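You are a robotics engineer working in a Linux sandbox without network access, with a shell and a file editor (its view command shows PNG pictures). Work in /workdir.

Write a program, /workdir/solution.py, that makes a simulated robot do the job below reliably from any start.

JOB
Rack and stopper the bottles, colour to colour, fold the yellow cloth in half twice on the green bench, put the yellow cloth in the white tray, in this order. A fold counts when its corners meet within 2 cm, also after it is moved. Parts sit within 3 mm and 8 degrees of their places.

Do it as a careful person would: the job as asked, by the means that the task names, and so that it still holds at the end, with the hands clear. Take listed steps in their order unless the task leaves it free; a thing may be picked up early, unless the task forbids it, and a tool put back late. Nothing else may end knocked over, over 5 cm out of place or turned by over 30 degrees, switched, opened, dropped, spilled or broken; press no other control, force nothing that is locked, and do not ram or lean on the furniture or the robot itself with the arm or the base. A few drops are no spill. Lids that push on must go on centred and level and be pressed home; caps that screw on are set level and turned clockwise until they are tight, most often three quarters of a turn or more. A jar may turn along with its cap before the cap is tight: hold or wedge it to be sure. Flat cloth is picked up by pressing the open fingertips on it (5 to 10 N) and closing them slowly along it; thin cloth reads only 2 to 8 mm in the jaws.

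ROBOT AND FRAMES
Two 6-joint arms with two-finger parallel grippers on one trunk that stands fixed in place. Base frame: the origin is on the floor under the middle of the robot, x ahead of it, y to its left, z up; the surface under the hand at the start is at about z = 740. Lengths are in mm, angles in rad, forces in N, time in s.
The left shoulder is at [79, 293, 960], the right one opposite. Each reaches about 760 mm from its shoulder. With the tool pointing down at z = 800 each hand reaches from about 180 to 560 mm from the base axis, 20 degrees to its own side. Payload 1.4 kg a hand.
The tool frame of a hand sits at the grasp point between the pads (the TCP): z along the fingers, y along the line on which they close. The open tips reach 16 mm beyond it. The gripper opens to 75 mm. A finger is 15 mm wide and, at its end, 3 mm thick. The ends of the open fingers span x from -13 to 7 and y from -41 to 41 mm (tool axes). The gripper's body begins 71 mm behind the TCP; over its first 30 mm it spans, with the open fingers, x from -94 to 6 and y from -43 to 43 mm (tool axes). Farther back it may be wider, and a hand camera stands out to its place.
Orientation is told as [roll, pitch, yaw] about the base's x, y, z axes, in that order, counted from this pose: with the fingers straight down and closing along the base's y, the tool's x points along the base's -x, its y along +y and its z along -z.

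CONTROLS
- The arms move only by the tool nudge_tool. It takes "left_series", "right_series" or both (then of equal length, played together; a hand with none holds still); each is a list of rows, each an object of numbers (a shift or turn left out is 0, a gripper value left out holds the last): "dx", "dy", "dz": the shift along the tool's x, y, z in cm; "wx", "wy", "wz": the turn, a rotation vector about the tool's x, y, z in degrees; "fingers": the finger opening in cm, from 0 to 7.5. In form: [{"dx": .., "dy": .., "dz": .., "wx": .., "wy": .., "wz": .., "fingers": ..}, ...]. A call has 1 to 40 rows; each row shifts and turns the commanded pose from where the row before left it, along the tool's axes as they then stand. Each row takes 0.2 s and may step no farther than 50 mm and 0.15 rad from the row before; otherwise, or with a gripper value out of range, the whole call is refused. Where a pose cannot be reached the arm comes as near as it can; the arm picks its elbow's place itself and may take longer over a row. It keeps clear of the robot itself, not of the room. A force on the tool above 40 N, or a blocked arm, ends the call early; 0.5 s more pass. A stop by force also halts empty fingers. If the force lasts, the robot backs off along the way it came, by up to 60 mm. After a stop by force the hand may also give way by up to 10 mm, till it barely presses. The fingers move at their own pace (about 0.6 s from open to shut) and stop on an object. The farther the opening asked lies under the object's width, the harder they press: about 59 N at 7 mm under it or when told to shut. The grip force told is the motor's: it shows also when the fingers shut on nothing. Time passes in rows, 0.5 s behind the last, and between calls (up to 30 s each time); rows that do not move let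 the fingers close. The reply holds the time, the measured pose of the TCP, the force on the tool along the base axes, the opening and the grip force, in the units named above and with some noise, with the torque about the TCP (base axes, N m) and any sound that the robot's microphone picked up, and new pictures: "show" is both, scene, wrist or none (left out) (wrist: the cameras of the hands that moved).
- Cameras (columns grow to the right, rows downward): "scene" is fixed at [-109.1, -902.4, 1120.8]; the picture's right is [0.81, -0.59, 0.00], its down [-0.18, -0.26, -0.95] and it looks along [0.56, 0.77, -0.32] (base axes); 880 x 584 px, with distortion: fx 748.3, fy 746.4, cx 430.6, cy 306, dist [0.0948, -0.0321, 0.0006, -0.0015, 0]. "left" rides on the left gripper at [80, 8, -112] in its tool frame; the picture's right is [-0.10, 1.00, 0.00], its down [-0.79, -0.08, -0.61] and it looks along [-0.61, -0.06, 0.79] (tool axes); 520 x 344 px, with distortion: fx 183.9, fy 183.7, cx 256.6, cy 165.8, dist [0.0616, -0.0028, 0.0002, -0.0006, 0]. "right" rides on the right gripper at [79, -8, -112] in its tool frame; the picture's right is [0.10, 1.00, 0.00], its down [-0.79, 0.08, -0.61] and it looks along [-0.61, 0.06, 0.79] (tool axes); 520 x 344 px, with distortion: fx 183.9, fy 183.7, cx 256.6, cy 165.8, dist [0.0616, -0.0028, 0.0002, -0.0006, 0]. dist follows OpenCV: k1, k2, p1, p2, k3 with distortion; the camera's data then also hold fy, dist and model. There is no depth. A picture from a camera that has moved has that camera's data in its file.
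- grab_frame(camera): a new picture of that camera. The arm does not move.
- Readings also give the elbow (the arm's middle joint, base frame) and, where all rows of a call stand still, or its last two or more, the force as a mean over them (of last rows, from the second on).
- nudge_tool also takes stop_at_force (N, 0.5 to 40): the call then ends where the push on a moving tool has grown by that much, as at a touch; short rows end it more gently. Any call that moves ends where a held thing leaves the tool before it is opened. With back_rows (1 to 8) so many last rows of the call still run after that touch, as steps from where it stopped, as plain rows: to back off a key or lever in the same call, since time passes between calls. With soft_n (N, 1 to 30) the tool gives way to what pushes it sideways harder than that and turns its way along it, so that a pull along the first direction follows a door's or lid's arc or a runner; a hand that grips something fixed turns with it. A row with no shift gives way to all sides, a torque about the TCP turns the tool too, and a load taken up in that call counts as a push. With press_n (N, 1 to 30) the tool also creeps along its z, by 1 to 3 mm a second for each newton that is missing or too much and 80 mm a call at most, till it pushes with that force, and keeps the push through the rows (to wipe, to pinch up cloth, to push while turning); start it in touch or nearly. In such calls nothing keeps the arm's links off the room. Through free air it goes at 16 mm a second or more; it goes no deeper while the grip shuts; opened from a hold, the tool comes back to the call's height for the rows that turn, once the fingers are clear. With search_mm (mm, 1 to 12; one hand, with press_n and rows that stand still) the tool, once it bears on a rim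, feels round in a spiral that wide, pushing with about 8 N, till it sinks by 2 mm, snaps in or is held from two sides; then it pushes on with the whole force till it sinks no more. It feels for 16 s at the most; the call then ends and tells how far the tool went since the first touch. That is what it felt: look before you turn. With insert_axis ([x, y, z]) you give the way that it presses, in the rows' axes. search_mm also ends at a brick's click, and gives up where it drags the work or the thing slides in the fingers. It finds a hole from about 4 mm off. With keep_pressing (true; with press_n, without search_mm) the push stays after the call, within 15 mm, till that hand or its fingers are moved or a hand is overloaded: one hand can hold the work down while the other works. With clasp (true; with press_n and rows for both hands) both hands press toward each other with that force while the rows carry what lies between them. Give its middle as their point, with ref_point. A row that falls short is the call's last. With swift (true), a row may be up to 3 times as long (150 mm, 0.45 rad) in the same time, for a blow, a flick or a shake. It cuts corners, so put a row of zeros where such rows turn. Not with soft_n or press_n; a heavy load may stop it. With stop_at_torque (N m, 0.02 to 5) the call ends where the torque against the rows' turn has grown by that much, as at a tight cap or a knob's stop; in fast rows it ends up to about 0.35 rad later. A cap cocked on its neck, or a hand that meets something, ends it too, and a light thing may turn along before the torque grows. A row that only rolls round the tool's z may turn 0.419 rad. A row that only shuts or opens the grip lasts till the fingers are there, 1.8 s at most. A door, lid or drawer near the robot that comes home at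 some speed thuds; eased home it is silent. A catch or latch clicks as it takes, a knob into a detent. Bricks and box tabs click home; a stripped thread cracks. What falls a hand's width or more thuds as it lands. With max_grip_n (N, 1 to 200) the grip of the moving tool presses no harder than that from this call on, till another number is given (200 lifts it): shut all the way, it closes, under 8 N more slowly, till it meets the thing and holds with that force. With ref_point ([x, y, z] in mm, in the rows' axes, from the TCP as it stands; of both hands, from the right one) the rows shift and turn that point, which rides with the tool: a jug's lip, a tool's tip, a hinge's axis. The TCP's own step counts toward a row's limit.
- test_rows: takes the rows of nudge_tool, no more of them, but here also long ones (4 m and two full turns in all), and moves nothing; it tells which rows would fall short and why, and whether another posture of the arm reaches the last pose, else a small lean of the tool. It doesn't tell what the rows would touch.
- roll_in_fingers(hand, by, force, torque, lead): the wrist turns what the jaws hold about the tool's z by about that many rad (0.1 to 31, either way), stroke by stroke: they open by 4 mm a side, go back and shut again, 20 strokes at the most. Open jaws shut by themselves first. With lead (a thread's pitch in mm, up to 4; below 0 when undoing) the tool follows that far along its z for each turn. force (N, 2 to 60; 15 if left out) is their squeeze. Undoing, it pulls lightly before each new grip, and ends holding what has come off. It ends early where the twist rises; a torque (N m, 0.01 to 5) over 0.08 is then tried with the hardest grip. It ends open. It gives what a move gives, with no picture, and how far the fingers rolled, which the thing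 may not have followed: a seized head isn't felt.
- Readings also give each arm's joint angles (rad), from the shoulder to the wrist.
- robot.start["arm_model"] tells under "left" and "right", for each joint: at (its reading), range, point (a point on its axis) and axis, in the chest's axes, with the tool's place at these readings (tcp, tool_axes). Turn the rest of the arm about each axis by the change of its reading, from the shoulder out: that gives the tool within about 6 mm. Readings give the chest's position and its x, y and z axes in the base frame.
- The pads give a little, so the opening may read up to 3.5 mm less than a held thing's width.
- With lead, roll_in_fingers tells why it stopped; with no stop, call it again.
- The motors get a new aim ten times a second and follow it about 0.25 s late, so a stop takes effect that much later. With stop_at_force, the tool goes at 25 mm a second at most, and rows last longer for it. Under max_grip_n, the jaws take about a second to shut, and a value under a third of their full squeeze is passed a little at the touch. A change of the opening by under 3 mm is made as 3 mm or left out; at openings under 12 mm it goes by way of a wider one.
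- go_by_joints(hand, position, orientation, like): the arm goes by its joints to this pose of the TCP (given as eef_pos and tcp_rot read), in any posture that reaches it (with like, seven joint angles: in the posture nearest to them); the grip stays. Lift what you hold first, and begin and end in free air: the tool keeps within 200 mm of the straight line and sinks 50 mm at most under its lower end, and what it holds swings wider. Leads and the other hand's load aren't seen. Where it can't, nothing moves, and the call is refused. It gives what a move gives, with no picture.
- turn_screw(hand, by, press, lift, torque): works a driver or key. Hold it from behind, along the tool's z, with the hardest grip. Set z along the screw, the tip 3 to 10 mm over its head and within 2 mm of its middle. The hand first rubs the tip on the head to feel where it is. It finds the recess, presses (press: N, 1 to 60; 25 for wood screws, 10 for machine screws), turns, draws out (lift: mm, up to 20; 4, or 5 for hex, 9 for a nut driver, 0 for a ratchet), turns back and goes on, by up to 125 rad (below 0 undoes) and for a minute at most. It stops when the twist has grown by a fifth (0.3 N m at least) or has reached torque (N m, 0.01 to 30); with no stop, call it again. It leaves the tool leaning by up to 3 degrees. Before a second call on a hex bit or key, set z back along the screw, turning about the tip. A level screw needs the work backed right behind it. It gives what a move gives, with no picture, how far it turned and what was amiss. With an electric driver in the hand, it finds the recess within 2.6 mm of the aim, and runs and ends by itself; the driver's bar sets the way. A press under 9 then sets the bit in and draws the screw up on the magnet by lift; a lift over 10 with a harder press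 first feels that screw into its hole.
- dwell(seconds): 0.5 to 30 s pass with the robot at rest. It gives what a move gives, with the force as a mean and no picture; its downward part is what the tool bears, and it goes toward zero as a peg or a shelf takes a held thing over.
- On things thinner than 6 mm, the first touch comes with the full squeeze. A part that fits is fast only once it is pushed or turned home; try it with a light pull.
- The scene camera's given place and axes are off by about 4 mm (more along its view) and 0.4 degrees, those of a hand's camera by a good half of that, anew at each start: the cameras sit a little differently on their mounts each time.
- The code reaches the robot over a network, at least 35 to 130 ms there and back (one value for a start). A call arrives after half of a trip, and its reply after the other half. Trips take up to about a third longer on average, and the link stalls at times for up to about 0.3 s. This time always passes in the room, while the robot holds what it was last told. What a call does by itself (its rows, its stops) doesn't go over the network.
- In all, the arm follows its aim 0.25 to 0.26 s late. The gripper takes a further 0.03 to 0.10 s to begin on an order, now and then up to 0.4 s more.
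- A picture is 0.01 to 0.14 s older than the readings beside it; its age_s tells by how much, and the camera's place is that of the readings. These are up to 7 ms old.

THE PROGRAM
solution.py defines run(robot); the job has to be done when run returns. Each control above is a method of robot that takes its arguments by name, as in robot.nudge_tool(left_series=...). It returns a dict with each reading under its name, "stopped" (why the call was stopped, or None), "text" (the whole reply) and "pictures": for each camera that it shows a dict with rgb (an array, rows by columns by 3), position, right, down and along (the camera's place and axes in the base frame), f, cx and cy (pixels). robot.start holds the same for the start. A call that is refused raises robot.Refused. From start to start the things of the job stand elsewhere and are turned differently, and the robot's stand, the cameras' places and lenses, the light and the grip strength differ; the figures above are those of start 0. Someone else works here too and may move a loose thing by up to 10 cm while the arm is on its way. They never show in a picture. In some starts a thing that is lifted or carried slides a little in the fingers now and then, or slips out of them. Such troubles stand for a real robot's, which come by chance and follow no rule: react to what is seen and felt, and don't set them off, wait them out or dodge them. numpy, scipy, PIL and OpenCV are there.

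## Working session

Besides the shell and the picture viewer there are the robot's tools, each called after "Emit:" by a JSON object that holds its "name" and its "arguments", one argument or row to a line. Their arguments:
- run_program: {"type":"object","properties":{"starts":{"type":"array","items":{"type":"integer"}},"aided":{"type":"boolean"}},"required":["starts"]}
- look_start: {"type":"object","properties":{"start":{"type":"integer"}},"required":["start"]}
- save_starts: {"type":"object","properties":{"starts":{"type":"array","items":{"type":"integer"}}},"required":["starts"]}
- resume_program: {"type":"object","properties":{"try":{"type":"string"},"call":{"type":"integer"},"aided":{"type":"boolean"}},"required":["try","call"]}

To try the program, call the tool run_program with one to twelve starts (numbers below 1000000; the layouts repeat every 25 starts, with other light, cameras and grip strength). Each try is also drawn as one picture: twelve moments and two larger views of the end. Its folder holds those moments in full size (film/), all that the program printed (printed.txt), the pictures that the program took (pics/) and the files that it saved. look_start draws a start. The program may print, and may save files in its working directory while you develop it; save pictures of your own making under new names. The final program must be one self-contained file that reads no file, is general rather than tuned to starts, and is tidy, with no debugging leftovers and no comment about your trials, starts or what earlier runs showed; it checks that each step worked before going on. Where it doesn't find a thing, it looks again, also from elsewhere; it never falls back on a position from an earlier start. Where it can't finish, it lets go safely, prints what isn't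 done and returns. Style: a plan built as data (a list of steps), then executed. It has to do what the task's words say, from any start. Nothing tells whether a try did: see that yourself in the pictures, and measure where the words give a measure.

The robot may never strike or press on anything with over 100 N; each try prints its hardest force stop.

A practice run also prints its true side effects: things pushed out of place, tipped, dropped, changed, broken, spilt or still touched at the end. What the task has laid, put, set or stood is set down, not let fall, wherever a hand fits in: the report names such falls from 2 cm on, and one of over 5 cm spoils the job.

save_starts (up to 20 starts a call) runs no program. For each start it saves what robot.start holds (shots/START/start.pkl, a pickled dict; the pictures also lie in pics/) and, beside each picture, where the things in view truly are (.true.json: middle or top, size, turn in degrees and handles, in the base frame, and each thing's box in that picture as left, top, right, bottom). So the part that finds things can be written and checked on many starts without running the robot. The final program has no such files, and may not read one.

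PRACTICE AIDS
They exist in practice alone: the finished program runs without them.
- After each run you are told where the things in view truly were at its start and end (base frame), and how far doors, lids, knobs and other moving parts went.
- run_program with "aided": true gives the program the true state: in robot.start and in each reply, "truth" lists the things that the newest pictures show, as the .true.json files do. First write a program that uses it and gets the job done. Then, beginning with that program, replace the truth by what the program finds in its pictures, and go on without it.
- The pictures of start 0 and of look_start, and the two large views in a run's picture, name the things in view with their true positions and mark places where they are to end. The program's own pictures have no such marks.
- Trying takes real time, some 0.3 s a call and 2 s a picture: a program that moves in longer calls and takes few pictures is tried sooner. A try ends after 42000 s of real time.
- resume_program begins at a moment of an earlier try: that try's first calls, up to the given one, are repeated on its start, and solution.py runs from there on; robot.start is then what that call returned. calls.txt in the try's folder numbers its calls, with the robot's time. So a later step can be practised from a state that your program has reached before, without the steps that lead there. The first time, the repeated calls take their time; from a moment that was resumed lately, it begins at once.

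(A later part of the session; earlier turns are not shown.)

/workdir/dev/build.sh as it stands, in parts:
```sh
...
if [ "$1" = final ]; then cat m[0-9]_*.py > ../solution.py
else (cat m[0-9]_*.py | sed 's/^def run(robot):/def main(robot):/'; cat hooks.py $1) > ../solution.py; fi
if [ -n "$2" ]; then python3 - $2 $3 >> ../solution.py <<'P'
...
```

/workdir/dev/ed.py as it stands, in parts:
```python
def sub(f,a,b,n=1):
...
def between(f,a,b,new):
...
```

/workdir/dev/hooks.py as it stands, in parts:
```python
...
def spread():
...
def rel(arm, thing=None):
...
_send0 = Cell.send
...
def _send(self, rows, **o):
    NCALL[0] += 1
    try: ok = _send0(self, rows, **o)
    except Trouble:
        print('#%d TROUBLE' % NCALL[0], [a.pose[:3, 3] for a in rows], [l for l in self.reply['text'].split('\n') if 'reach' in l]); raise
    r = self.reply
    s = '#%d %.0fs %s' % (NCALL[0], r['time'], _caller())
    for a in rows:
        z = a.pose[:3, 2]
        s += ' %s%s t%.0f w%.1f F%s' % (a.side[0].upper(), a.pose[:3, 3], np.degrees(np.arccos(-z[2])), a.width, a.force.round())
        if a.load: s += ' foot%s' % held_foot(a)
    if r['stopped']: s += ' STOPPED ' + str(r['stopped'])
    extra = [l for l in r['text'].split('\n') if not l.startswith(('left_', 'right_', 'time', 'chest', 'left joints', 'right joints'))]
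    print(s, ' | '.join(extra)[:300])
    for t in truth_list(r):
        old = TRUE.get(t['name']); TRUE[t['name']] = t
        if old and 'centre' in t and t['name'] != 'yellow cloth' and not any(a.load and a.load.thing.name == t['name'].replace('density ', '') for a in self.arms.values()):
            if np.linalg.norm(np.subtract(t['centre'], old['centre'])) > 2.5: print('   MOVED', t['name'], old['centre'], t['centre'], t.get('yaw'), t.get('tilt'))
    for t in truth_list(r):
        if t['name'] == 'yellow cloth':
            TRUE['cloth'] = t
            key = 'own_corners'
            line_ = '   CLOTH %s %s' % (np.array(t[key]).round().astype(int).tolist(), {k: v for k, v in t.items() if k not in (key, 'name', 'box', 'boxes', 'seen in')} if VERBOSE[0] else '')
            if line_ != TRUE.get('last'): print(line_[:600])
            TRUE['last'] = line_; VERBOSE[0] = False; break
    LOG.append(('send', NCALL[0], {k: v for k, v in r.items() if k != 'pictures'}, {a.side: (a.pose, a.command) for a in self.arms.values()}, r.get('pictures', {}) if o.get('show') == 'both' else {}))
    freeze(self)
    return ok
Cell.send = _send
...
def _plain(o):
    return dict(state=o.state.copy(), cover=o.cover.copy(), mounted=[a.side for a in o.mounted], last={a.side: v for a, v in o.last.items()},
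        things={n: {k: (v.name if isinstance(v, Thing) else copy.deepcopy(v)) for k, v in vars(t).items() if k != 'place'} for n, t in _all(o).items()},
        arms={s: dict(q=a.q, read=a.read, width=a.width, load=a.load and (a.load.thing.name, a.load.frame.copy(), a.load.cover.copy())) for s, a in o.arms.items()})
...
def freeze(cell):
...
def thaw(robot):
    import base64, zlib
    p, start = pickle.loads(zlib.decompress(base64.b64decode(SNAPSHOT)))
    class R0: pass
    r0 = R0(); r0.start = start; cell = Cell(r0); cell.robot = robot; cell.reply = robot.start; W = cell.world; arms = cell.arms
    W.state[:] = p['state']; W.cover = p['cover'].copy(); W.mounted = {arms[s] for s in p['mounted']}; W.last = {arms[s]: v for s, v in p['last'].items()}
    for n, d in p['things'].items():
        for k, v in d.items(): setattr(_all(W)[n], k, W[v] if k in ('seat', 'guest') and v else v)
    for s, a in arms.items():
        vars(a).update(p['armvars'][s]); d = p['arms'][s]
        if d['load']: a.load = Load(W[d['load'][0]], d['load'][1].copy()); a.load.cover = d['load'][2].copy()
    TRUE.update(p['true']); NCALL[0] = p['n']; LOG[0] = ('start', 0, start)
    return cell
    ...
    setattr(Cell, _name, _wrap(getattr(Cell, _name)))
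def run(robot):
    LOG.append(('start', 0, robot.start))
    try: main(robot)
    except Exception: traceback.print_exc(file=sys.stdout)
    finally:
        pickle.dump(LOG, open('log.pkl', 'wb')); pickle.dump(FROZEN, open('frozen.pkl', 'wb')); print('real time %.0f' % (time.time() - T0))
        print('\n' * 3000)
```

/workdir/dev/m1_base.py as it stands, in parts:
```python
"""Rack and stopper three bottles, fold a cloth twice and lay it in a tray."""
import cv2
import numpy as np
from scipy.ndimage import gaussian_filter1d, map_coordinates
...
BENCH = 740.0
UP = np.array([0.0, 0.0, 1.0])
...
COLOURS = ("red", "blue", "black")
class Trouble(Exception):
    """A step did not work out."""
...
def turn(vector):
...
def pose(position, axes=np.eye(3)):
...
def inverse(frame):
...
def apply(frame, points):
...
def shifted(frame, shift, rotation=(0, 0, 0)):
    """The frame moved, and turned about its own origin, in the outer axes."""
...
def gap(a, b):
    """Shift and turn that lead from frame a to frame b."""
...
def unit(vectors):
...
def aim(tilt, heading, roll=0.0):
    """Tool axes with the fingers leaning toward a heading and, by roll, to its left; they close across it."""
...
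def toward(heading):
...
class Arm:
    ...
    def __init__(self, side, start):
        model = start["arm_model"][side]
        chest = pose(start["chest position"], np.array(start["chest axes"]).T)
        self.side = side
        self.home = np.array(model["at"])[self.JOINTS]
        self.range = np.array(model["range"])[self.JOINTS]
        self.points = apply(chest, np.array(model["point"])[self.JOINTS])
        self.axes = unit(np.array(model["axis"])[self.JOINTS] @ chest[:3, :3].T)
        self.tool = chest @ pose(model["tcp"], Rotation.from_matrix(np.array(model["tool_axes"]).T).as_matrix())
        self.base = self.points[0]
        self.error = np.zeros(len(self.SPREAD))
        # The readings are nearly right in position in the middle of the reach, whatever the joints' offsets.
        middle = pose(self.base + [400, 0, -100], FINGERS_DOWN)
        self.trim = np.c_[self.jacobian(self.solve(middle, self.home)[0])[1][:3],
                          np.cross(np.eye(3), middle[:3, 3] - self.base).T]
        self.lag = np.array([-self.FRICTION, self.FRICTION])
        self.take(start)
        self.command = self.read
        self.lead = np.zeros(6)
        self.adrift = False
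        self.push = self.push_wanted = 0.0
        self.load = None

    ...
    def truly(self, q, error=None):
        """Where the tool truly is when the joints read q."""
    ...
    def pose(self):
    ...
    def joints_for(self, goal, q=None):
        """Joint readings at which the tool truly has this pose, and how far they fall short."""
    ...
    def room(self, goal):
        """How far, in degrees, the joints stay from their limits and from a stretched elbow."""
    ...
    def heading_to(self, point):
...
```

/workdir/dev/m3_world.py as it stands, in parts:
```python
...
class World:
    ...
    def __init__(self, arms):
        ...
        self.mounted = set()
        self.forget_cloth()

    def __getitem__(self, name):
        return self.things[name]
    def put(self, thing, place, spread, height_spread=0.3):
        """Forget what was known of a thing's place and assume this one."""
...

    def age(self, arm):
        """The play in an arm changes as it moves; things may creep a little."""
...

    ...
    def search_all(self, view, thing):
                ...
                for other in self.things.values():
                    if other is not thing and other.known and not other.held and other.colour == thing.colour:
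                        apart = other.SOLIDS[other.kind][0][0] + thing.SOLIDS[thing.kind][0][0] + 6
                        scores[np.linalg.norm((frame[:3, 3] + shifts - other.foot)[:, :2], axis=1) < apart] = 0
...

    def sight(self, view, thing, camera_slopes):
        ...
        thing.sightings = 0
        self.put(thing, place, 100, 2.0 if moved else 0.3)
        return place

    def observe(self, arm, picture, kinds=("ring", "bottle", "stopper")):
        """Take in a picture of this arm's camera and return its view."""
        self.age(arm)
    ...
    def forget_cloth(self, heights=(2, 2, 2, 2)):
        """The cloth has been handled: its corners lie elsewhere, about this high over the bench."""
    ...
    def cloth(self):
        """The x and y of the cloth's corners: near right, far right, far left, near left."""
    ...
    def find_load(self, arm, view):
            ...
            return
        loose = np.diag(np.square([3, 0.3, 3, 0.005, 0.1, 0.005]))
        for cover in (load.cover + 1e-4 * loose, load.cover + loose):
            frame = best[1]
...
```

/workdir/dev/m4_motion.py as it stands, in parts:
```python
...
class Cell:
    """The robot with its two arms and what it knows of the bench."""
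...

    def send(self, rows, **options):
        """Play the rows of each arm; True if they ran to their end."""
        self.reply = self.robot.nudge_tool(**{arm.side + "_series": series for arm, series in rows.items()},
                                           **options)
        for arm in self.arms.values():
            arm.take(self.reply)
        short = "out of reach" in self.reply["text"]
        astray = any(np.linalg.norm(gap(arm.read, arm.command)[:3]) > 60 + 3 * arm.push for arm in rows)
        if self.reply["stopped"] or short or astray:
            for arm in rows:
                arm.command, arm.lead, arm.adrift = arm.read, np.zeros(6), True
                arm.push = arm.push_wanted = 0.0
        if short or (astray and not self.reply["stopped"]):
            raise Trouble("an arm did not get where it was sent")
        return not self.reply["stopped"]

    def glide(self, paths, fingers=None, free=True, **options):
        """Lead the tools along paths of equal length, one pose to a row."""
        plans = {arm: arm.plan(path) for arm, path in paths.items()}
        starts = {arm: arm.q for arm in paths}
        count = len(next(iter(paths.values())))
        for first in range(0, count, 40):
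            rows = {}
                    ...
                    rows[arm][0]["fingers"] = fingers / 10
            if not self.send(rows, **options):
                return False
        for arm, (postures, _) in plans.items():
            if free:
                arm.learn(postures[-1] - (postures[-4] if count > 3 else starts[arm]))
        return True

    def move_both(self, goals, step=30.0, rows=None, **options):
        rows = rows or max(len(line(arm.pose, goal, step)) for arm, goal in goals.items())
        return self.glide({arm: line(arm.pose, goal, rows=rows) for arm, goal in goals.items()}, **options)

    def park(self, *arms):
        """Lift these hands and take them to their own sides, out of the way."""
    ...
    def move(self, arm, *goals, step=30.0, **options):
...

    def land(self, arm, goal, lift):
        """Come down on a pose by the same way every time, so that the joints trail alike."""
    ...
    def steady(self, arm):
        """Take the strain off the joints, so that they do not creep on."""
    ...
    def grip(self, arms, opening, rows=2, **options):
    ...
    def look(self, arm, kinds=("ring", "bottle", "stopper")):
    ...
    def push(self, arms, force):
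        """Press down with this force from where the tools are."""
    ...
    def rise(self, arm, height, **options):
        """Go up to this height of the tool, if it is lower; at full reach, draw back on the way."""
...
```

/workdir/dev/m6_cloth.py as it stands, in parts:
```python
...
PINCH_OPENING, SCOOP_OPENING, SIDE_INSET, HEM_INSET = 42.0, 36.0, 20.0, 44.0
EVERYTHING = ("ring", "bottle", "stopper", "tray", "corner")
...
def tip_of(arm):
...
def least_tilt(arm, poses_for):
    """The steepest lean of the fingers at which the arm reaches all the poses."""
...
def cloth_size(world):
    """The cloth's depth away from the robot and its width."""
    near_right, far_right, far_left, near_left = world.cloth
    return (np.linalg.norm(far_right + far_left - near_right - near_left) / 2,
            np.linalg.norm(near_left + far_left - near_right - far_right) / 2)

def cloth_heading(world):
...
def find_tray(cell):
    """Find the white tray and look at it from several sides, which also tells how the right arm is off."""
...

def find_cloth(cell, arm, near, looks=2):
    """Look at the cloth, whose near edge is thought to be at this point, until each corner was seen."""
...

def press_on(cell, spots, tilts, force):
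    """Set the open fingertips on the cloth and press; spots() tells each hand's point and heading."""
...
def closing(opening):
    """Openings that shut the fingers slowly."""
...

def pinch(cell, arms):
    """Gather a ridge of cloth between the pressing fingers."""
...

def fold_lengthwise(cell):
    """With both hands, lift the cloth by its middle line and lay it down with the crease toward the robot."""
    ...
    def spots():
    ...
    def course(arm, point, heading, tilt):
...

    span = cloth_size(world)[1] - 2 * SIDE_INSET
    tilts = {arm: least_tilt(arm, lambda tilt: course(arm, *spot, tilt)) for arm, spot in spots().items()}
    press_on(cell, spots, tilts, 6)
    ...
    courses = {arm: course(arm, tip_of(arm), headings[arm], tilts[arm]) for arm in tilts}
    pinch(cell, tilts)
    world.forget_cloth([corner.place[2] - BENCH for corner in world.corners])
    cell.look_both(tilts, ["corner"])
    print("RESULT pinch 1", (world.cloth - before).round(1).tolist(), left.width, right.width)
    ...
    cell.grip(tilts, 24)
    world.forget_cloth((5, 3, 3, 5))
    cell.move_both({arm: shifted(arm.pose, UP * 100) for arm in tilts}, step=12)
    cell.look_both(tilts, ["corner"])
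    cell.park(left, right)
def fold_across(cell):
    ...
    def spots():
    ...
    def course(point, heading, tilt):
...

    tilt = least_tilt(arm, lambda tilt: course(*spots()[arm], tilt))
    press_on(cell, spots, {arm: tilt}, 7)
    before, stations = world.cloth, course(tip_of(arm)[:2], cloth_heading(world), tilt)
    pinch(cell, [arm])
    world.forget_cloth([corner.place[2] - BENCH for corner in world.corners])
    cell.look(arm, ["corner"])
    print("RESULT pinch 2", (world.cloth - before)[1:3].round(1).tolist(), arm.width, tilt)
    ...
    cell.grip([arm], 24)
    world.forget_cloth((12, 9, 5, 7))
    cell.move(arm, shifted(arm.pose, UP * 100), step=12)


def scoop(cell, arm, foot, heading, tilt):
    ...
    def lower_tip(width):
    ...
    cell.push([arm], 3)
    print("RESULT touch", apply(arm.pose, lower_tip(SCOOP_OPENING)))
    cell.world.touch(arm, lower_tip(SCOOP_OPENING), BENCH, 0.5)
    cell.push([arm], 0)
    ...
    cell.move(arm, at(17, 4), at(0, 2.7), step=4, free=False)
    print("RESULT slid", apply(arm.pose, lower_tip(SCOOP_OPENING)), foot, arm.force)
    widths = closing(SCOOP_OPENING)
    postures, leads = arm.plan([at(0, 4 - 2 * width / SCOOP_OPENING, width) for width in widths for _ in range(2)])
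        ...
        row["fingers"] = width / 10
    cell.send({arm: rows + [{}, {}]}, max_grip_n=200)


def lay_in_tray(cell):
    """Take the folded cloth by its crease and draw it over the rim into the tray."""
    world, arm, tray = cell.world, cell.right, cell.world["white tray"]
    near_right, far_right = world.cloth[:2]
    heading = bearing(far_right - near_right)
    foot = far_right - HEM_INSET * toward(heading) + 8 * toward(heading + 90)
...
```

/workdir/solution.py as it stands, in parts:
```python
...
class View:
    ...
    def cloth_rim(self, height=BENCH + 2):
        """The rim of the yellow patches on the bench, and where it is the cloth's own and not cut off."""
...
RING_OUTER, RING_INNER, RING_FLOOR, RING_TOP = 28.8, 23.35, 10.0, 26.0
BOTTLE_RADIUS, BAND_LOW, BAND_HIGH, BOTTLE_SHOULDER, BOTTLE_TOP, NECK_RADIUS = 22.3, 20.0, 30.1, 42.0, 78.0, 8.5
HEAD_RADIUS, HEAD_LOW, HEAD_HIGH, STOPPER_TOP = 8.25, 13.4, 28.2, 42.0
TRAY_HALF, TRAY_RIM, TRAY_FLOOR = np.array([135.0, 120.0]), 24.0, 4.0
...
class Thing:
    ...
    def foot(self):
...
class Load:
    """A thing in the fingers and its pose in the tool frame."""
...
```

```bash
cd /workdir/dev; cp m5_bottles.py old/m5_035.py; cp m6_cloth.py old/m6_035.py; cp m4_motion.py old/m4_035.py; cp m3_world.py old/m3_035.py
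cat > m5_bottles.py <<'E'


# ---------------------------------------------------------------- bottles and stoppers

CAMERA_PLACE, CAMERA_RADIUS = np.array([80.0, 0.0, -112.0]), 24.0
PAD = np.array([0.0, 0.0, 9.0])
SEATS = {"bottle": "ring", "stopper": "bottle"}


class Handling(NamedTuple):
    """How a kind of part is held, carried and seated; heights are those over its foot, or of its foot."""
    grasp_height: float
    width: float
    squeeze: float
    carry_height: float
    depth: float
    pushes: tuple


HANDLING = {"bottle": Handling(29.0, 2 * BOTTLE_RADIUS, 30, BENCH + 64, RING_TOP - RING_FLOOR, (5,)),
            "stopper": Handling(25.0, 2 * HEAD_RADIUS, 55, BENCH + 112, HEAD_LOW, (20, 28))}


def survey(cell, wanted):
    """Look over the bench from one place after another until the wanted things are found."""
    arm = cell.left
    stations = [(400, 260), (460, 200), (460, 340), (390, 400), (390, 120), (470, 130), (330, 200), (430, 30)]
    cell.rise(arm, BENCH + 170)
    for thing in wanted:
        thing.sightings = 0
    for _ in range(2):
        for x, y in stations:
            cell.move(arm, pose([x, y, BENCH + 185], aim(22, arm.heading_to([x, y]))), fingers=None if arm.load else 75)
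            cell.look(arm)
            if all(thing.sightings >= 2 for thing in wanted):
                return
        missing = [thing for thing in wanted if not thing.sightings]
        if not missing:
            return
        for thing in missing:
            thing.known = False
    raise Trouble("cannot find the " + ", ".join(thing.name for thing in missing))


def parts(world):
    return [thing for thing in world.things.values() if thing.kind != "tray"]


def find_parts(cell):
    cell.park(cell.left, cell.right)
    survey(cell, parts(cell.world))


def clearance(world, tool, width, spared):
    """How far the camera, its stalk and the fingers stay from the standing things."""
    balls = [(CAMERA_PLACE, CAMERA_RADIUS), ((45, 0, -112), 12), ((10, 0, -100), 12)]
    for side in (-1, 1):
        balls += [((0, side * (width / 2 + 2), 10), 6), ((-8, side * (width / 2 + 4), -12), 12),
                  ((-8, side * (width / 2 + 10), -42), 15), ((-35, side * (width / 2 + 5), -45), 15)]
    centres, radii = apply(tool, [ball[0] for ball in balls]), np.array([ball[1] for ball in balls])
    least = 100.0
    for thing in world.things.values():
        if thing.known and not thing.held and thing not in spared:
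            for radius, top in thing.SOLIDS[thing.kind]:
                across = np.linalg.norm((centres - thing.foot)[:, :2], axis=1) - radius
                above = centres[:, 2] - thing.foot[2] - top
                least = min(least, np.min(np.hypot(np.maximum(across, 0), np.maximum(above, 0)) - radii))
    return least


def best_hold(cell, arm, thing, opening):
    """Tool axes to take a standing thing: in reach, clear of the rest, and steep."""
    spot, choices = thing.foot + UP * HANDLING[thing.kind].grasp_height, []
    for swing in (0, -15, 15, -30, 30, -45, 45, -60, 60):
        for tilt in range(5, 50, 5):
            axes = aim(tilt, arm.heading_to(spot) + swing)
            tool = pose(spot - axes @ PAD, axes)
            free = clearance(cell.world, tool, opening, [thing, thing.seat])
            choices.append((tilt + 0.2 * abs(swing) + 3 * max(0, 14 - free), tool))
    for _, tool in sorted(choices, key=lambda choice: choice[0]):
        if min(arm.room(tool), arm.room(shifted(tool, UP * 75))) > 12:
            return tool[:3, :3]
    raise Trouble(f"the {thing.name} is out of reach")


def home_in(cell, arm, goal_for, point, tolerance, landings=10):
    """Land on a goal and look, aiming off by the last miss each time; yields whenever the point is close."""
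    aimed, misses = shifted(goal_for(), UP * 2), 0
    for landing in range(landings):
        posture = arm.joints_for(aimed)[0]
        cell.land(arm, aimed)
        cell.look(arm)
        miss = apply(goal_for(), point) - apply(arm.pose, point)
        print("RESULT miss", landing, miss.round(1), rel(arm))
        offset = apply(arm.truly(posture), point) + (0.6 if landing else 0.8) * miss - apply(goal_for(), point)
        if np.linalg.norm(miss * [1, 1, 0.4]) < tolerance * (1 + 0.12 * misses):
            misses = 0
            yield
        else:
            misses += 1
        aimed = shifted(goal_for(), offset)


def fits(arm, thing):
    """Whether the fingers' opening is that of a good hold on the thing."""
    return -4 < arm.width - HANDLING[thing.kind].width < 0.8


def take(cell, thing):
    """Take a standing bottle or stopper between the pads."""
    arm, handling = cell.left, HANDLING[thing.kind]
    opening, hover = handling.width + 22, max(BENCH + 140, thing.foot[2] + 90)

    def grasp(rise=0.0):
        return pose(thing.foot + UP * (handling.grasp_height + rise) - axes @ PAD, axes)

    for _ in range(5):
        axes, aimed = best_hold(cell, arm, thing, opening), thing.foot
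        cell.rise(arm, hover)
        back = unit(axes[:, 0] * [1, 1, 0]) * 25
        cell.move(arm, shifted(grasp(), back + UP * (hover - grasp()[2, 3])), fingers=opening)
        cell.look(arm)
        if not thing.seen:
            survey(cell, [thing])
        elif np.linalg.norm(thing.foot - aimed) < 8:
            aimed = thing.foot
            cell.move(arm, grasp(55 if thing.kind == "bottle" else 35), step=20)
            cell.look(arm)
            if thing.seen and np.linalg.norm(thing.foot - aimed) < 4:
                break
    else:
        raise Trouble(f"cannot get over the {thing.name}")

    def goal():
        if np.linalg.norm(thing.foot - aimed) > 9:
            raise Trouble(f"the {thing.name} has moved")
        return grasp()

    for _ in home_in(cell, arm, goal, PAD, 1.7):
        if thing.seen:
            break
    else:
        raise Trouble(f"cannot set the fingers round the {thing.name}")
    cell.grip([arm], 0, rows=5, max_grip_n=handling.squeeze)
    if not fits(arm, thing):
        raise Trouble(f"the fingers read {arm.width:.0f} mm on the {thing.name}")
    frame = inverse(arm.pose) @ thing.frame
    frame[1, 3] -= apply(frame, UP * handling.grasp_height)[1]
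    arm.load, thing.held = Load(thing, frame), True
    cell.look(arm)


def upright_at(arm, foot, heading):
    """The tool's pose that puts the held thing upright with its foot here."""
    if not fits(arm, arm.load.thing):
        raise Trouble(f"the {arm.load.thing.name} slipped")
    axis = arm.load.frame[:3, 2]
    axes = aim(np.degrees(np.arctan2(-axis[0], -axis[2])), heading)
    axes = turn(np.cross(axes @ axis, UP)) @ axes
    return pose(foot - axes @ arm.load.frame[:3, 3], axes)


def held_foot(arm):
    return apply(arm.pose, arm.load.frame[:3, 3])


def mouth_of(seat):
    return seat.foot + UP * (RING_TOP if seat.kind == "ring" else BOTTLE_TOP)


def carry_to(cell, seat):
    """Lift the held thing and bring it over its seat, wherever that has got to."""
    arm = cell.left
    height = HANDLING[arm.load.thing.kind].carry_height
    cell.move(arm, shifted(arm.pose, UP * 16), step=6)
    cell.rise(arm, arm.pose[2, 3] + height - held_foot(arm)[2], step=20)
    for _ in range(4):
        aimed = np.r_[seat.foot[:2], height]
        over = upright_at(arm, aimed, arm.heading_to(aimed))
        side = np.clip((held_foot(arm) - aimed) * [1, 0, 0], -55, 55)
        cell.move(arm, shifted(over, side), over, step=22)
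        cell.look(arm)
        if not (seat.seen or seat.seat and seat.seat.seen):
            survey(cell, [seat])
        elif np.linalg.norm((seat.foot - aimed)[:2]) < 10:
            return
    raise Trouble(f"cannot get over the {seat.name}")


def lower_into(cell, seat):
    """Line the held thing up by sight and lower it; where it meets the rim, feel farther or nearer."""
    arm, load = cell.left, cell.left.load
    heading, offsets = arm.heading_to(seat.foot), [0, 0, 1.5, -1.5, 0, 3, -3, 4.5, -4.5]

    def goal():
        return upright_at(arm, mouth_of(seat) + np.r_[offsets[0] * toward(heading), 3], heading)

    def sunk():
        return mouth_of(seat)[2] - held_foot(arm)[2]

    for _ in home_in(cell, arm, goal, load.frame[:3, 3], 0.9, 26):
        cell.move(arm, shifted(arm.pose, UP * (sunk() - 11)), step=3, free=False)
        if load.thing.kind == "stopper":
            cell.push([arm], 11)
        cell.look(arm)
        print("RESULT sunk", sunk(), (mouth_of(seat) - held_foot(arm)).round(1), rel(arm), arm.force)
        if sunk() > 3 and fits(arm, load.thing):
            return
        # The camera tells distance poorly; the rim's height tells it better.
        sight = unit(apply(load.frame, UP * load.thing.LEVEL[load.thing.kind]) - CAMERA_PLACE)
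        load.frame[:3, 3] += sight * np.clip(0.7 * sunk() / min(arm.pose[2, :3] @ sight, -0.4), -2.5, 2.5)
        cell.push([arm], 0)
        cell.move(arm, shifted(arm.pose, UP * 8), step=4)
        offsets.append(offsets.pop(0))
    raise Trouble(f"the {load.thing.name} does not go in")


def release(cell, foot, height_spread):
    """Open the fingers and draw them clear of the thing, which now stands here."""
    arm, thing = cell.left, cell.left.load.thing
    if arm.push:
        cell.push([arm], 0)
    cell.steady(arm)
    cell.grip([arm], HANDLING[thing.kind].width + 16, rows=3)
    arm.load, thing.held = None, False
    cell.world.put(thing, foot, 1.0, height_spread)
    cell.move(arm, shifted(arm.pose, UP * 10), step=5)
    cell.look(arm)
    cell.rise(arm, BENCH + 150, step=20)


def press_home(cell, seat, extra=0):
    """Push the held thing to the bottom of its seat and let it go."""
    arm, thing = cell.left, cell.left.load.thing
    handling = HANDLING[thing.kind]
    home = mouth_of(seat) - UP * handling.depth
    if thing.kind == "bottle":
        cell.move(arm, shifted(arm.pose, UP * (home[2] - 3 - held_foot(arm)[2])), step=4, free=False)
    for force in handling.pushes:
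        cell.push([arm], force + extra)
    short = max(held_foot(arm)[2] - home[2], 0)
    print("RESULT short", short, rel(arm), arm.force)
    if thing.kind == "bottle" and short > 6:
        raise Trouble(f"the {thing.name} sticks in its ring")
    thing.seat, seat.guest = seat, thing
    release(cell, home + UP * (thing.kind == "stopper") * short, 2.0 if thing.kind == "stopper" else 0.3)


def standing_out(thing):
    """How far a seated thing stands over the bottom of its seat."""
    return thing.foot[2] - mouth_of(thing.seat)[2] + HANDLING[thing.kind].depth


def fit(cell, name):
    """Put a bottle in the ring, or a stopper in the bottle, of its colour."""
    thing = cell.world[name]
    seat = cell.world[f"{thing.colour} {SEATS[thing.kind]}"]
    if not (thing.known and seat.known):
        survey(cell, [thing, seat])
    if thing.seat is None:
        take(cell, thing)
        carry_to(cell, seat)
        lower_into(cell, seat)
        press_home(cell, seat)
    if thing.kind == "stopper" and standing_out(thing) > 2.2:
        take(cell, thing)
        press_home(cell, seat, extra=3)


def check_fit(cell, name):
    """The thing must be seen standing in its seat."""
    arm, thing = cell.left, cell.world[name]
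    for back, aside in ((0, 0), (20, -25), (0, 25)):
        if not thing.seen:
            spot = np.r_[thing.foot[:2] + [-back, aside], BENCH + 160]
            cell.move(arm, pose(spot, aim(15, arm.heading_to(spot))), fingers=75)
            cell.look(arm)
    print("RESULT released", name, thing.seen, thing.foot - thing.seat.foot, rel(arm, thing))
    if not thing.seen or np.linalg.norm((thing.foot - thing.seat.foot)[:2]) > 6:
        cell.world.unseat(thing)
        raise Trouble(f"the {thing.name} is not in its place")
    if standing_out(thing) > 4:
        raise Trouble(f"the {thing.name} is not pressed home")


def set_down(cell):
    """Stand the held thing on the bench in front of the rack."""
    arm, world = cell.left, cell.world
    height = max(held_foot(arm)[2], HANDLING[arm.load.thing.kind].carry_height)
    spot = np.r_[world["blue ring"].foot[:2] - [90, 0], BENCH]
    heading = arm.heading_to(spot)
    cell.rise(arm, arm.pose[2, 3] + height - held_foot(arm)[2], step=12)
    cell.move(arm, upright_at(arm, np.r_[spot[:2], height], heading), upright_at(arm, spot + UP * 12, heading), step=20)
    cell.move(arm, upright_at(arm, spot - UP * 4, heading), step=4, free=False)
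    release(cell, np.r_[held_foot(arm)[:2], BENCH], 0.3)
E
cat > m7_plan.py <<'E'


# ---------------------------------------------------------------- the job

class Step(NamedTuple):
    name: str
    act: Callable
    check: Callable
    about: tuple = ()
    tries: int = 4


def check_parts_found(cell):
    if not all(thing.known for thing in parts(cell.world)):
        raise Trouble("not all parts were found")


PLAN = [
    Step("find the rack, the bottles and the stoppers", find_parts, check_parts_found, tries=2),
    *[Step(f"rack the {colour} bottle", fit, check_fit, (f"{colour} bottle",), 6) for colour in COLOURS],
    *[Step(f"stopper the {colour} bottle", fit, check_fit, (f"{colour} stopper",), 6) for colour in COLOURS],
    Step("find the cloth and the tray", find_cloth_and_tray, check_flat, tries=2),
    Step("fold the cloth in half", fold_lengthwise, check_halved),
    Step("fold the cloth in half again", fold_across, check_quartered),
    Step("put the cloth in the white tray", lay_in_tray, check_in_tray),
]


def let_go(cell):
    """Set down what the fingers hold, open them and lift the hands clear."""
    for arm in cell.arms.values():
        if arm.push:
            cell.push([arm], 0)
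    arm = cell.left
    if arm.load and fits(arm, arm.load.thing):
        set_down(cell)
    if arm.load:
        thing, fallen = arm.load.thing, np.r_[held_foot(arm)[:2], BENCH + TRAY_FLOOR]
        arm.load, thing.held = None, False
        cell.world.unseat(thing)
        cell.world.put(thing, fallen, 15, 2.0)
    for arm in cell.arms.values():
        if arm.pose[2, 3] < BENCH + 165:
            cell.grip([arm], min(arm.width + 22, 75))
            cell.rise(arm, BENCH + 170, step=15)


def carry_out(cell, step):
    """Do a step and check it, again if need be; True if it worked."""
    for _ in range(step.tries):
        try:
            step.act(cell, *step.about)
            step.check(cell, *step.about)
            return True
        except Trouble as trouble:
            print(f"Trying to {step.name}: {trouble}.")
        for _ in range(3):
            with suppress(Trouble):
                let_go(cell)
                break
    return False


def run(robot):
    cell, left_to_do = Cell(robot), list(PLAN)
    while left_to_do and carry_out(cell, left_to_do[0]):
        left_to_do.pop(0)
    with suppress(Trouble):
        cell.park(cell.left, cell.right)
    print("Not done: " + "; ".join(step.name for step in left_to_do) + "." if left_to_do else "The job is done.")
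E
python3 - <<'E'
from ed import *
sub('m1_base.py','import cv2\n','from contextlib import suppress\nfrom typing import Callable, NamedTuple\n\nimport cv2\n')
sub('m1_base.py','        self.command = self.read\n','        self.command = self.accepted = self.read\n')
f='m4_motion.py'
between(f,'    def send(','    def glide(','''    def send(self, rows, **options):
        """Play the rows of each arm to their end."""
        try:
            self.reply = self.robot.nudge_tool(**{arm.side + "_series": series for arm, series in rows.items()},
                                               **options)
        except self.robot.Refused as refusal:
            for arm in rows:
                arm.command = arm.accepted
            raise Trouble(f"a move was refused ({refusal})") from refusal
        for arm in self.arms.values():
            arm.take(self.reply)
        astray = any(np.linalg.norm(gap(arm.read, arm.command)[:3]) > 60 + 3 * arm.push for arm in rows)
        failure = self.reply["stopped"] or (astray or "out of reach" in self.reply["text"]) and "a move fell short"
        for arm in rows:
            if failure:
                arm.command, arm.lead, arm.adrift = arm.read, np.zeros(6), True
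                arm.push = arm.push_wanted = 0.0
            arm.accepted = arm.command
        if failure:
            raise Trouble(failure)

''')
sub(f,'''            if not self.send(rows, **options):
                return False
''','''            self.send(rows, **options)
''')
sub(f,'''starts[arm]))
        return True
''','''starts[arm]))
''')
sub(f,'return self.glide(','self.glide(',0)
sub(f,'def land(self, arm, goal, lift):','def land(self, arm, goal, lift=18.0):')
f='m3_world.py'
sub(f,'''    def age(self, arm):''','''    def unseat(self, thing):
        """The thing is not where it was put; it may be anywhere near."""
        if thing.seat is not None:
            thing.seat.guest, thing.seat = None, None
            self.put(thing, np.r_[thing.foot[:2], BENCH + TRAY_FLOOR], 15, 2.0)

    def age(self, arm):''')
sub(f,'''                    if other is not thing and other.known and not other.held and other.colour == thing.colour:
''','''                    rides = thing.kind == "ring" and other.seat is not None
                    if other is not thing and other.known and not (other.held or rides) and other.colour == thing.colour:
''')
sub(f,'''        self.put(thing, place, 100, 2.0 if moved else 0.3)
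''','''        self.put(thing, place, 100, 2.0 if moved else 0.3)
        while thing.guest:
            thing = thing.guest
            self.put(thing, np.r_[place[:2], thing.place[2]], 3)
''')
sub(f,'''        loose = np.diag(np.square([3, 0.3, 3, 0.005, 0.1, 0.005]))
''','''        downward = np.r_[tool[2, :3] * [1, 0, 1], 0, 0, 0]
        loose = np.diag(np.square([1, 0.3, 1, 0.005, 0.08, 0.005])) + 4 ** 2 * np.outer(downward, downward)
''')
sub(f,'''        self.forget_cloth()

''','''        self.cloth_edge = self.flat_size = None
        self.forget_cloth()

''')
f='m6_cloth.py'
between(f,'def find_cloth(','def press_on(','''def find_cloth(cell, arm, looks=1):
    """Look at the cloth from one place after another until each corner was seen."""
    world = cell.world
    for corner in world.corners:
        corner.sightings = 0
    cell.rise(arm, BENCH + 170)
    for ahead, aside in ((20, 0.3), (-10, 0), (50, 0.15), (-40, 0.45), (80, 0), (20, -0.15), (-70, 0.2), (20, 0.6)):
        x, y = world.cloth_edge
        spot = np.array([max(x + ahead, 255), y + aside * (arm.base[1] - y), BENCH + 190])
        goal = pose(spot, aim(20, 0, -np.clip((arm.base[1] - spot[1]) / 25, -15, 15)))
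        if arm.room(goal) > 8:
            cell.move(arm, goal, fingers=12)
            rim = cell.look(arm, EVERYTHING).cloth_rim()[0]
            if len(rim):
                world.cloth_edge = rim[:, 0].min(), (rim[:, 1].min() + rim[:, 1].max()) / 2
            if all(corner.sightings >= looks for corner in world.corners):
                return
    if not all(corner.sightings for corner in world.corners):
        raise Trouble("cannot find the corners of the cloth")


def find_cloth_and_tray(cell):
    world = cell.world
    world.forget_cloth()
    world.cloth_edge = world.cloth_edge or world["blue ring"].foot[:2] - [70, 320]
    cell.park(cell.right)
    find_cloth(cell, cell.left)
    cell.park(cell.left)
    find_tray(cell)
    cell.park(cell.right)


def cloth_is(world, shares, tolerance):
    """Whether the cloth's depth and width are these shares of what they were when it lay open."""
    return np.all(np.abs(cloth_size(world) - world.flat_size * shares) < tolerance)


def check_flat(cell):
    """The cloth must lie open, as a rectangle."""
    world = cell.world
    near_right, far_right, far_left, near_left = world.cloth
    world.flat_size = cloth_size(world)
    print("RESULT flat", cloth_size(world), cloth_heading(world), world["white tray"].place)
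    if np.linalg.norm(near_right + far_left - far_right - near_left) > 25 or world.flat_size.min() < 150:
        raise Trouble("the cloth does not lie open")


def check_halved(cell):
    find_cloth(cell, cell.right)
    print("RESULT half", cloth_size(cell.world), cloth_heading(cell.world), spread())
    if not cloth_is(cell.world, (0.5, 1), (14, 25)):
        raise Trouble("the cloth does not lie folded in half")


def check_quartered(cell):
    find_cloth(cell, cell.right, 2)
    print("RESULT quarter", cloth_size(cell.world), cloth_heading(cell.world), spread())
    if not cloth_is(cell.world, (0.5, 0.5), (25, 25)):
        raise Trouble("the cloth does not lie folded in four")


def check_in_tray(cell):
    """All that is seen of the cloth must lie within the tray's rim."""
    arm, tray = cell.right, cell.world["white tray"]
    cell.rise(arm, BENCH + 170)
    spot = tray.foot + [-90, 20, 190]
    cell.move(arm, pose(spot, aim(15, 0)), fingers=12)
    rim = cell.look(arm, ["tray"]).cloth_rim(BENCH + TRAY_FLOOR + 5)[0]
    inside = np.all(np.abs(apply(inverse(tray.frame), rim)[:, :2]) < TRAY_HALF, axis=1)
    print("RESULT end", len(rim), inside.mean(), spread())
    if len(rim) < 100 or inside.mean() < 0.98:
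        raise Trouble("the cloth does not lie within the tray")


''')
sub(f,'''    return (np.linalg.norm(far_right + far_left - near_right - near_left) / 2,
            np.linalg.norm(near_left + far_left - near_right - far_right) / 2)''','''    return np.linalg.norm([far_right + far_left - near_right - near_left,
                           near_left + far_left - near_right - far_right], axis=1) / 2''')
sub(f,'''world.cloth_edge = world.cloth_edge or world["blue ring"].foot[:2] - [70, 320]''','''world.cloth_edge = world.cloth_edge or tuple(world["blue ring"].foot[:2] - [70, 320])''')
between(f,'def pinch(','def fold_lengthwise(','''def shut_on_cloth(cell, rows, least):
    """Play rows that shut the fingers; they must end with at least this much cloth between them."""
    try:
        cell.send({arm: series + [{}, {}] for arm, series in rows.items()}, max_grip_n=200)
    except Trouble:
        cell.grip(rows, 0, rows=4)
    if min(arm.width for arm in rows) < least:
        raise Trouble("the fingers did not get hold of the cloth")


def pinch(cell, arms, least):
    """Gather a ridge of cloth between the pressing fingers."""
    rows = [row for width in closing(PINCH_OPENING) for row in ({"fingers": width / 10, "dz": 0.001}, {"dz": -0.001})]
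    cell.world.forget_cloth([corner.place[2] - BENCH for corner in cell.world.corners])
    shut_on_cloth(cell, dict.fromkeys(arms, rows), least)


def expect_cloth(cell, shares, tolerance):
    """Look for the cloth if it was handled since; it must lie as the step needs it."""
    if not all(corner.known for corner in cell.world.corners):
        find_cloth(cell, cell.right)
    if not cloth_is(cell.world, shares, tolerance):
        raise Trouble("the cloth lies rumpled")


''')
sub(f,'''    pinch(cell, tilts)
    world.forget_cloth([corner.place[2] - BENCH for corner in world.corners])
''','''    pinch(cell, tilts, 1.2)
''')
sub(f,'''    pinch(cell, [arm])
    world.forget_cloth([corner.place[2] - BENCH for corner in world.corners])
''','''    pinch(cell, [arm], 1.2)
''')
sub(f,'''    span = cloth_size(world)[1] - 2 * SIDE_INSET
''','''    expect_cloth(cell, (1, 1), (45, 25))
    cell.park(left, right)
    span = cloth_size(world)[1] - 2 * SIDE_INSET
''')
sub(f,'''    world.forget_cloth((5, 3, 3, 5))
''','''    world.forget_cloth((5, 3, 3, 5))
    world.cloth_edge = tuple((tip_of(left) + tip_of(right))[:2] / 2)
''')
sub(f,'''    tilt = least_tilt(arm, lambda tilt: course(*spots()[arm], tilt))
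''','''    expect_cloth(cell, (0.5, 1), (20, 60))
    cell.move(cell.left, pose([230, 480, BENCH + 200], aim(10, 30)))
    tilt = least_tilt(arm, lambda tilt: course(*spots()[arm], tilt))
''')
sub(f,'''    world.forget_cloth((12, 9, 5, 7))
''','''    world.forget_cloth((12, 9, 5, 7))
    world.cloth_edge = tuple(tip_of(arm)[:2] + [-75, 80])
''')
sub(f,'''    cell.send({arm: rows + [{}, {}]}, max_grip_n=200)


def lay''','''    cell.world.forget_cloth((12, 9, 5, 7))
    shut_on_cloth(cell, {arm: rows}, 1.2)


def lay''')
sub(f,'''    near_right, far_right = world.cloth[:2]
''','''    expect_cloth(cell, (0.5, 0.5), (30, 30))
    near_right, far_right = world.cloth[:2]
''')
sub(f,'''    print("RESULT touch", apply(arm.pose, lower_tip(SCOOP_OPENING)))
''','')
sub(f,'''    print("RESULT slid", apply(arm.pose, lower_tip(SCOOP_OPENING)), foot, arm.force)
''','')
f='hooks.py'
between(f,'    try: ok = _send0','    r = self.reply','''    failed = None
    try: _send0(self, rows, **o)
    except Trouble as t: failed = t; print('TROUBLE', str(t)[:150])
''')
sub(f,'''    freeze(self)
    return ok''','''    freeze(self)
    if failed: raise failed''')
sub(f,"return dict(state=o.state.copy(),","return dict(extra=(o.cloth_edge, o.flat_size), state=o.state.copy(),")
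sub(f,"    W.state[:] = p['state'];","    W.cloth_edge, W.flat_size = p['extra']\n    W.state[:] = p['state'];")
sub(f,"def run(robot):","""_carry0 = carry_out
def carry_out(cell, step):
    print('=====', step.name); return _carry0(cell, step)
def go_on(cell, first, last=None):
    for step in PLAN[first:last]:
        if not carry_out(cell, step): print('FAILED'); return
def run(robot):""")
E
./build.sh ""; python3 -m pyflakes ../solution.py 2>&1 | head
```

```text
1804 ../solution.py
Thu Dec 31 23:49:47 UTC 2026
python3.13: No module named pyflakes
```

Emit:
{"name": "run_program", "arguments": {
  "starts": [9,10,7,34,35,13],
  "aided": true
}}

```text
start 9: the program ran to its end; ended at 588 s after 346 calls; force stops 0; side effects: none; picture: runs/036_start9/film.png
truly, at the start (base frame, mm): bottle rack middle [440.0, 310.0, 753.0], turned -90.0 degrees; red density bottle middle [639.0, 221.0, 783.0], turned -87.0 degrees; red stopper middle [565.0, 289.0, 765.0], turned -87.0 degrees; blue density bottle middle [631.0, 365.0, 783.0], turned -87.0 degrees; blue stopper middle [569.0, 217.0, 765.0], turned -87.0 degrees; black density bottle middle [635.0, 293.0, 783.0], turned -87.0 degrees; black stopper middle [561.0, 361.0, 765.0], turned -87.0 degrees; yellow cloth middle [514.0, -10.0, 741.0], its own corners [[367.0, -176.0, 741.0], [664.0, -179.0, 742.0], [662.0, 160.0, 741.0], [364.0, 156.0, 746.0]], 100% lying open; green bench top [520.0, -10.0, 740.0], turned -90.0 degrees; cloth tray top [510.0, -340.0, 744.0], turned -90.0 degrees
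truly, at the end (base frame, mm): bottle rack middle [440.0, 310.0, 753.0], turned -90.0 degrees; red density bottle middle [445.0, 382.0, 789.0], turned -112.0 degrees; red stopper middle [445.0, 382.0, 835.0], turned -73.0 degrees; blue density bottle middle [446.0, 310.0, 789.0], turned -47.0 degrees; blue stopper middle [445.0, 310.0, 835.0], turned -77.0 degrees; black density bottle middle [446.0, 238.0, 789.0], turned -101.0 degrees; black stopper middle [446.0, 237.0, 835.0], turned -103.0 degrees; yellow cloth middle [490.0, -349.0, 750.0], its own corners [[571.0, -280.0, 746.0], [577.0, -295.0, 745.0], [578.0, -283.0, 746.0], [562.0, -276.0, 747.0]], 27% lying open; green bench top [520.0, -10.0, 740.0], turned -90.0 degrees; cloth tray top [510.0, -340.0, 744.0], turned -90.0 degrees; white tray middle [510.0, -340.0, 752.0], turned -90.0 degrees; bottle tray middle [605.0, 291.0, 748.0], turned -87.0 degrees
truly, parts that move: chest of test sheets this monday drawer slides from 0 (shut) to 260 (open) mm: 0 at the start, 0 to 0 on the way, 0 at the end

start 10: the program ran to its end; ended at 566 s after 327 calls; force stops 0; side effects: none; picture: runs/036_start10/film.png
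truly, at the start (base frame, mm): bottle rack middle [440.0, 260.0, 753.0], turned -90.0 degrees; red density bottle middle [639.0, 187.0, 783.0], turned -89.0 degrees; red stopper middle [567.0, 257.0, 765.0], turned -89.0 degrees; blue density bottle middle [635.0, 331.0, 783.0], turned -89.0 degrees; blue stopper middle [569.0, 185.0, 765.0], turned -89.0 degrees; black density bottle middle [637.0, 259.0, 783.0], turned -89.0 degrees; black stopper middle [565.0, 329.0, 765.0], turned -89.0 degrees; yellow cloth middle [514.0, -60.0, 741.0], its own corners [[367.0, -226.0, 741.0], [664.0, -229.0, 742.0], [662.0, 110.0, 741.0], [364.0, 106.0, 746.0]], 100% lying open; green bench top [520.0, -60.0, 740.0], turned -90.0 degrees; cloth tray top [510.0, -390.0, 744.0], turned -90.0 degrees; white tray middle [510.0, -390.0, 752.0], turned -90.0 degrees
truly, at the end (base frame, mm): bottle rack middle [440.0, 260.0, 753.0], turned -90.0 degrees; blue density bottle middle [446.0, 259.0, 789.0], turned -67.0 degrees; black density bottle middle [445.0, 188.0, 789.0], turned -100.0 degrees; yellow cloth middle [501.0, -396.0, 748.0], its own corners [[581.0, -323.0, 746.0], [582.0, -329.0, 745.0], [581.0, -324.0, 749.0], [573.0, -319.0, 748.0]], 26% lying open; green bench top [520.0, -60.0, 740.0], turned -90.0 degrees; cloth tray top [510.0, -390.0, 744.0], turned -90.0 degrees; white tray middle [510.0, -390.0, 752.0], turned -90.0 degrees; bottle tray middle [607.0, 259.0, 748.0], turned -89.0 degrees

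start 7: the program ran to its end; ended at 820 s after 497 calls; force stops 0; side effects: none; picture: runs/036_start7/film.png
truly, at the start (base frame, mm): bottle rack middle [440.0, 360.0, 753.0], turned -90.0 degrees; red density bottle middle [622.0, 281.0, 783.0], turned -92.0 degrees; red stopper middle [554.0, 355.0, 765.0], turned -92.0 degrees; blue density bottle middle [626.0, 425.0, 783.0], turned -92.0 degrees; blue stopper middle [552.0, 284.0, 765.0], turned -92.0 degrees; black density bottle middle [624.0, 353.0, 783.0], turned -92.0 degrees; black stopper middle [556.0, 427.0, 765.0], turned -92.0 degrees; yellow cloth middle [514.0, 40.0, 741.0], its own corners [[367.0, -126.0, 741.0], [664.0, -129.0, 742.0], [662.0, 210.0, 741.0], [364.0, 206.0, 746.0]], 100% lying open; green bench top [520.0, 40.0, 740.0], turned -90.0 degrees; cloth tray top [510.0, -290.0, 744.0], turned -90.0 degrees; white tray middle [510.0, -290.0, 752.0], turned -90.0 degrees
truly, at the end (base frame, mm): bottle rack middle [440.0, 360.0, 753.0], turned -90.0 degrees; yellow cloth middle [511.0, -292.0, 754.0], its own corners [[585.0, -230.0, 746.0], [587.0, -232.0, 745.0], [595.0, -233.0, 748.0], [591.0, -231.0, 747.0]], 24% lying open; green bench top [520.0, 40.0, 740.0], turned -90.0 degrees; cloth tray top [510.0, -290.0, 744.0], turned -90.0 degrees; white tray middle [510.0, -290.0, 752.0], turned -90.0 degrees; bottle tray middle [595.0, 354.0, 748.0], turned -92.0 degrees

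start 34: the program ran to its end; ended at 520 s after 296 calls; force stops 0; side effects: none; picture: runs/036_start34/film.png
truly, at the start (base frame, mm): bottle rack middle [440.0, 310.0, 753.0], turned -90.0 degrees; red density bottle middle [639.0, 221.0, 783.0], turned -87.0 degrees; red stopper middle [565.0, 289.0, 765.0], turned -87.0 degrees; blue density bottle middle [631.0, 365.0, 783.0], turned -87.0 degrees; blue stopper middle [569.0, 217.0, 765.0], turned -87.0 degrees; black density bottle middle [635.0, 293.0, 783.0], turned -87.0 degrees; black stopper middle [561.0, 361.0, 765.0], turned -87.0 degrees; yellow cloth middle [514.0, -10.0, 741.0], its own corners [[367.0, -176.0, 741.0], [664.0, -179.0, 742.0], [662.0, 160.0, 741.0], [364.0, 156.0, 746.0]], 100% lying open; green bench top [520.0, -10.0, 740.0], turned -90.0 degrees; cloth tray top [510.0, -340.0, 744.0], turned -90.0 degrees; white tray middle [510.0, -340.0, 752.0], turned -90.0 degrees
truly, at the end (base frame, mm): bottle rack middle [440.0, 310.0, 753.0], turned -90.0 degrees; red density bottle middle [445.0, 382.0, 789.0], turned -112.0 degrees; red stopper middle [444.0, 382.0, 835.0], turned -73.0 degrees; blue density bottle middle [446.0, 310.0, 789.0], turned -47.0 degrees; blue stopper middle [446.0, 310.0, 835.0], turned -76.0 degrees; black density bottle middle [445.0, 238.0, 789.0], turned -95.0 degrees; black stopper middle [445.0, 238.0, 835.0], turned -103.0 degrees; yellow cloth middle [503.0, -345.0, 748.0], its own corners [[583.0, -277.0, 746.0], [583.0, -280.0, 745.0], [588.0, -275.0, 749.0], [587.0, -279.0, 748.0]], 26% lying open; green bench top [520.0, -10.0, 740.0], turned -90.0 degrees; cloth tray top [510.0, -340.0, 744.0], turned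 -90.0 degrees; white tray middle [510.0, -340.0, 752.0], turned -90.0 degrees; bottle tray middle [604.0, 291.0, 748.0], turned -87.0 degrees

start 35: the program ran to its end; ended at 656 s after 394 calls; force stops 0; side effects: none; picture: runs/036_start35/film.png
truly, at the start (base frame, mm): bottle rack middle [440.0, 260.0, 753.0], turned -90.0 degrees; red density bottle middle [639.0, 187.0, 783.0], turned -89.0 degrees; red stopper middle [567.0, 257.0, 765.0], turned -89.0 degrees; blue density bottle middle [635.0, 331.0, 783.0], turned -89.0 degrees; blue stopper middle [569.0, 185.0, 765.0], turned -89.0 degrees; black density bottle middle [637.0, 259.0, 783.0], turned -89.0 degrees; black stopper middle [565.0, 329.0, 765.0], turned -89.0 degrees; yellow cloth middle [514.0, -60.0, 741.0], its own corners [[367.0, -226.0, 741.0], [664.0, -229.0, 742.0], [662.0, 110.0, 741.0], [364.0, 106.0, 746.0]], 100% lying open; green bench top [520.0, -60.0, 740.0], turned -90.0 degrees; cloth tray top [510.0, -390.0, 744.0], turned -90.0 degrees; bottle tray middle [607.0, 258.0, 748.0], turned -89.0 degrees
truly, at the end (base frame, mm): bottle rack middle [440.0, 260.0, 753.0], turned -90.0 degrees; red density bottle middle [446.0, 332.0, 789.0], turned -28.0 degrees; red stopper middle [446.0, 332.0, 835.0], turned -76.0 degrees; blue density bottle middle [446.0, 259.0, 789.0], turned -68.0 degrees; blue stopper middle [445.0, 259.0, 835.0], turned -83.0 degrees; black density bottle middle [445.0, 189.0, 789.0], turned -100.0 degrees; black stopper middle [445.0, 188.0, 835.0], turned -123.0 degrees; yellow cloth middle [503.0, -398.0, 749.0], its own corners [[584.0, -332.0, 745.0], [569.0, -328.0, 745.0], [589.0, -329.0, 748.0], [586.0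, -331.0, 746.0]], 26% lying open; green bench top [520.0, -60.0, 740.0], turned -90.0 degrees; cloth tray top [510.0, -390.0, 744.0], turned -90.0 degrees; white tray middle [510.0, -390.0, 752.0], turned -90.0 degrees; bottle tray middle [607.0, 258.0, 748.0], turned -89.0 degrees

start 13: the program ran to its end; ended at 649 s after 387 calls; force stops 0; side effects: none; picture: runs/036_start13/film.png
truly, at the start (base frame, mm): bottle rack middle [440.0, 260.0, 753.0], turned -90.0 degrees; red density bottle middle [637.0, 188.0, 783.0], turned -92.0 degrees; red stopper middle [570.0, 263.0, 765.0], turned -92.0 degrees; blue density bottle middle [643.0, 332.0, 783.0], turned -92.0 degrees; blue stopper middle [567.0, 191.0, 765.0], turned -92.0 degrees; black density bottle middle [640.0, 260.0, 783.0], turned -92.0 degrees; black stopper middle [573.0, 335.0, 765.0], turned -92.0 degrees; yellow cloth middle [514.0, -60.0, 741.0], its own corners [[367.0, -226.0, 741.0], [664.0, -229.0, 742.0], [662.0, 110.0, 741.0], [364.0, 106.0, 746.0]], 100% lying open; green bench top [520.0, -60.0, 740.0], turned -90.0 degrees; cloth tray top [510.0, -390.0, 744.0], turned -90.0 degrees
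truly, at the end (base frame, mm): bottle rack middle [440.0, 260.0, 753.0], turned -90.0 degrees; red density bottle middle [445.0, 332.0, 789.0], turned -121.0 degrees; red stopper middle [446.0, 332.0, 835.0], turned -83.0 degrees; blue density bottle middle [446.0, 259.0, 789.0], turned -72.0 degrees; blue stopper middle [445.0, 259.0, 835.0], turned -86.0 degrees; black density bottle middle [445.0, 188.0, 789.0], turned -105.0 degrees; black stopper middle [445.0, 187.0, 835.0], turned -128.0 degrees; yellow cloth middle [509.0, -390.0, 748.0], its own corners [[587.0, -317.0, 747.0], [592.0, -322.0, 745.0], [582.0, -311.0, 749.0], [581.0, -315.0, 748.0]], 27% lying open; green bench top [520.0, -60.0, 740.0], turned -90.0 degrees; cloth tray top [510.0, -390.0, 744.0], turned -90.0 degrees; white tray middle [510.0, -390.0, 752.0], turned -90.0 degrees; bottle tray middle [608.0, 260.0, 748.0], turned -92.0 degrees
```

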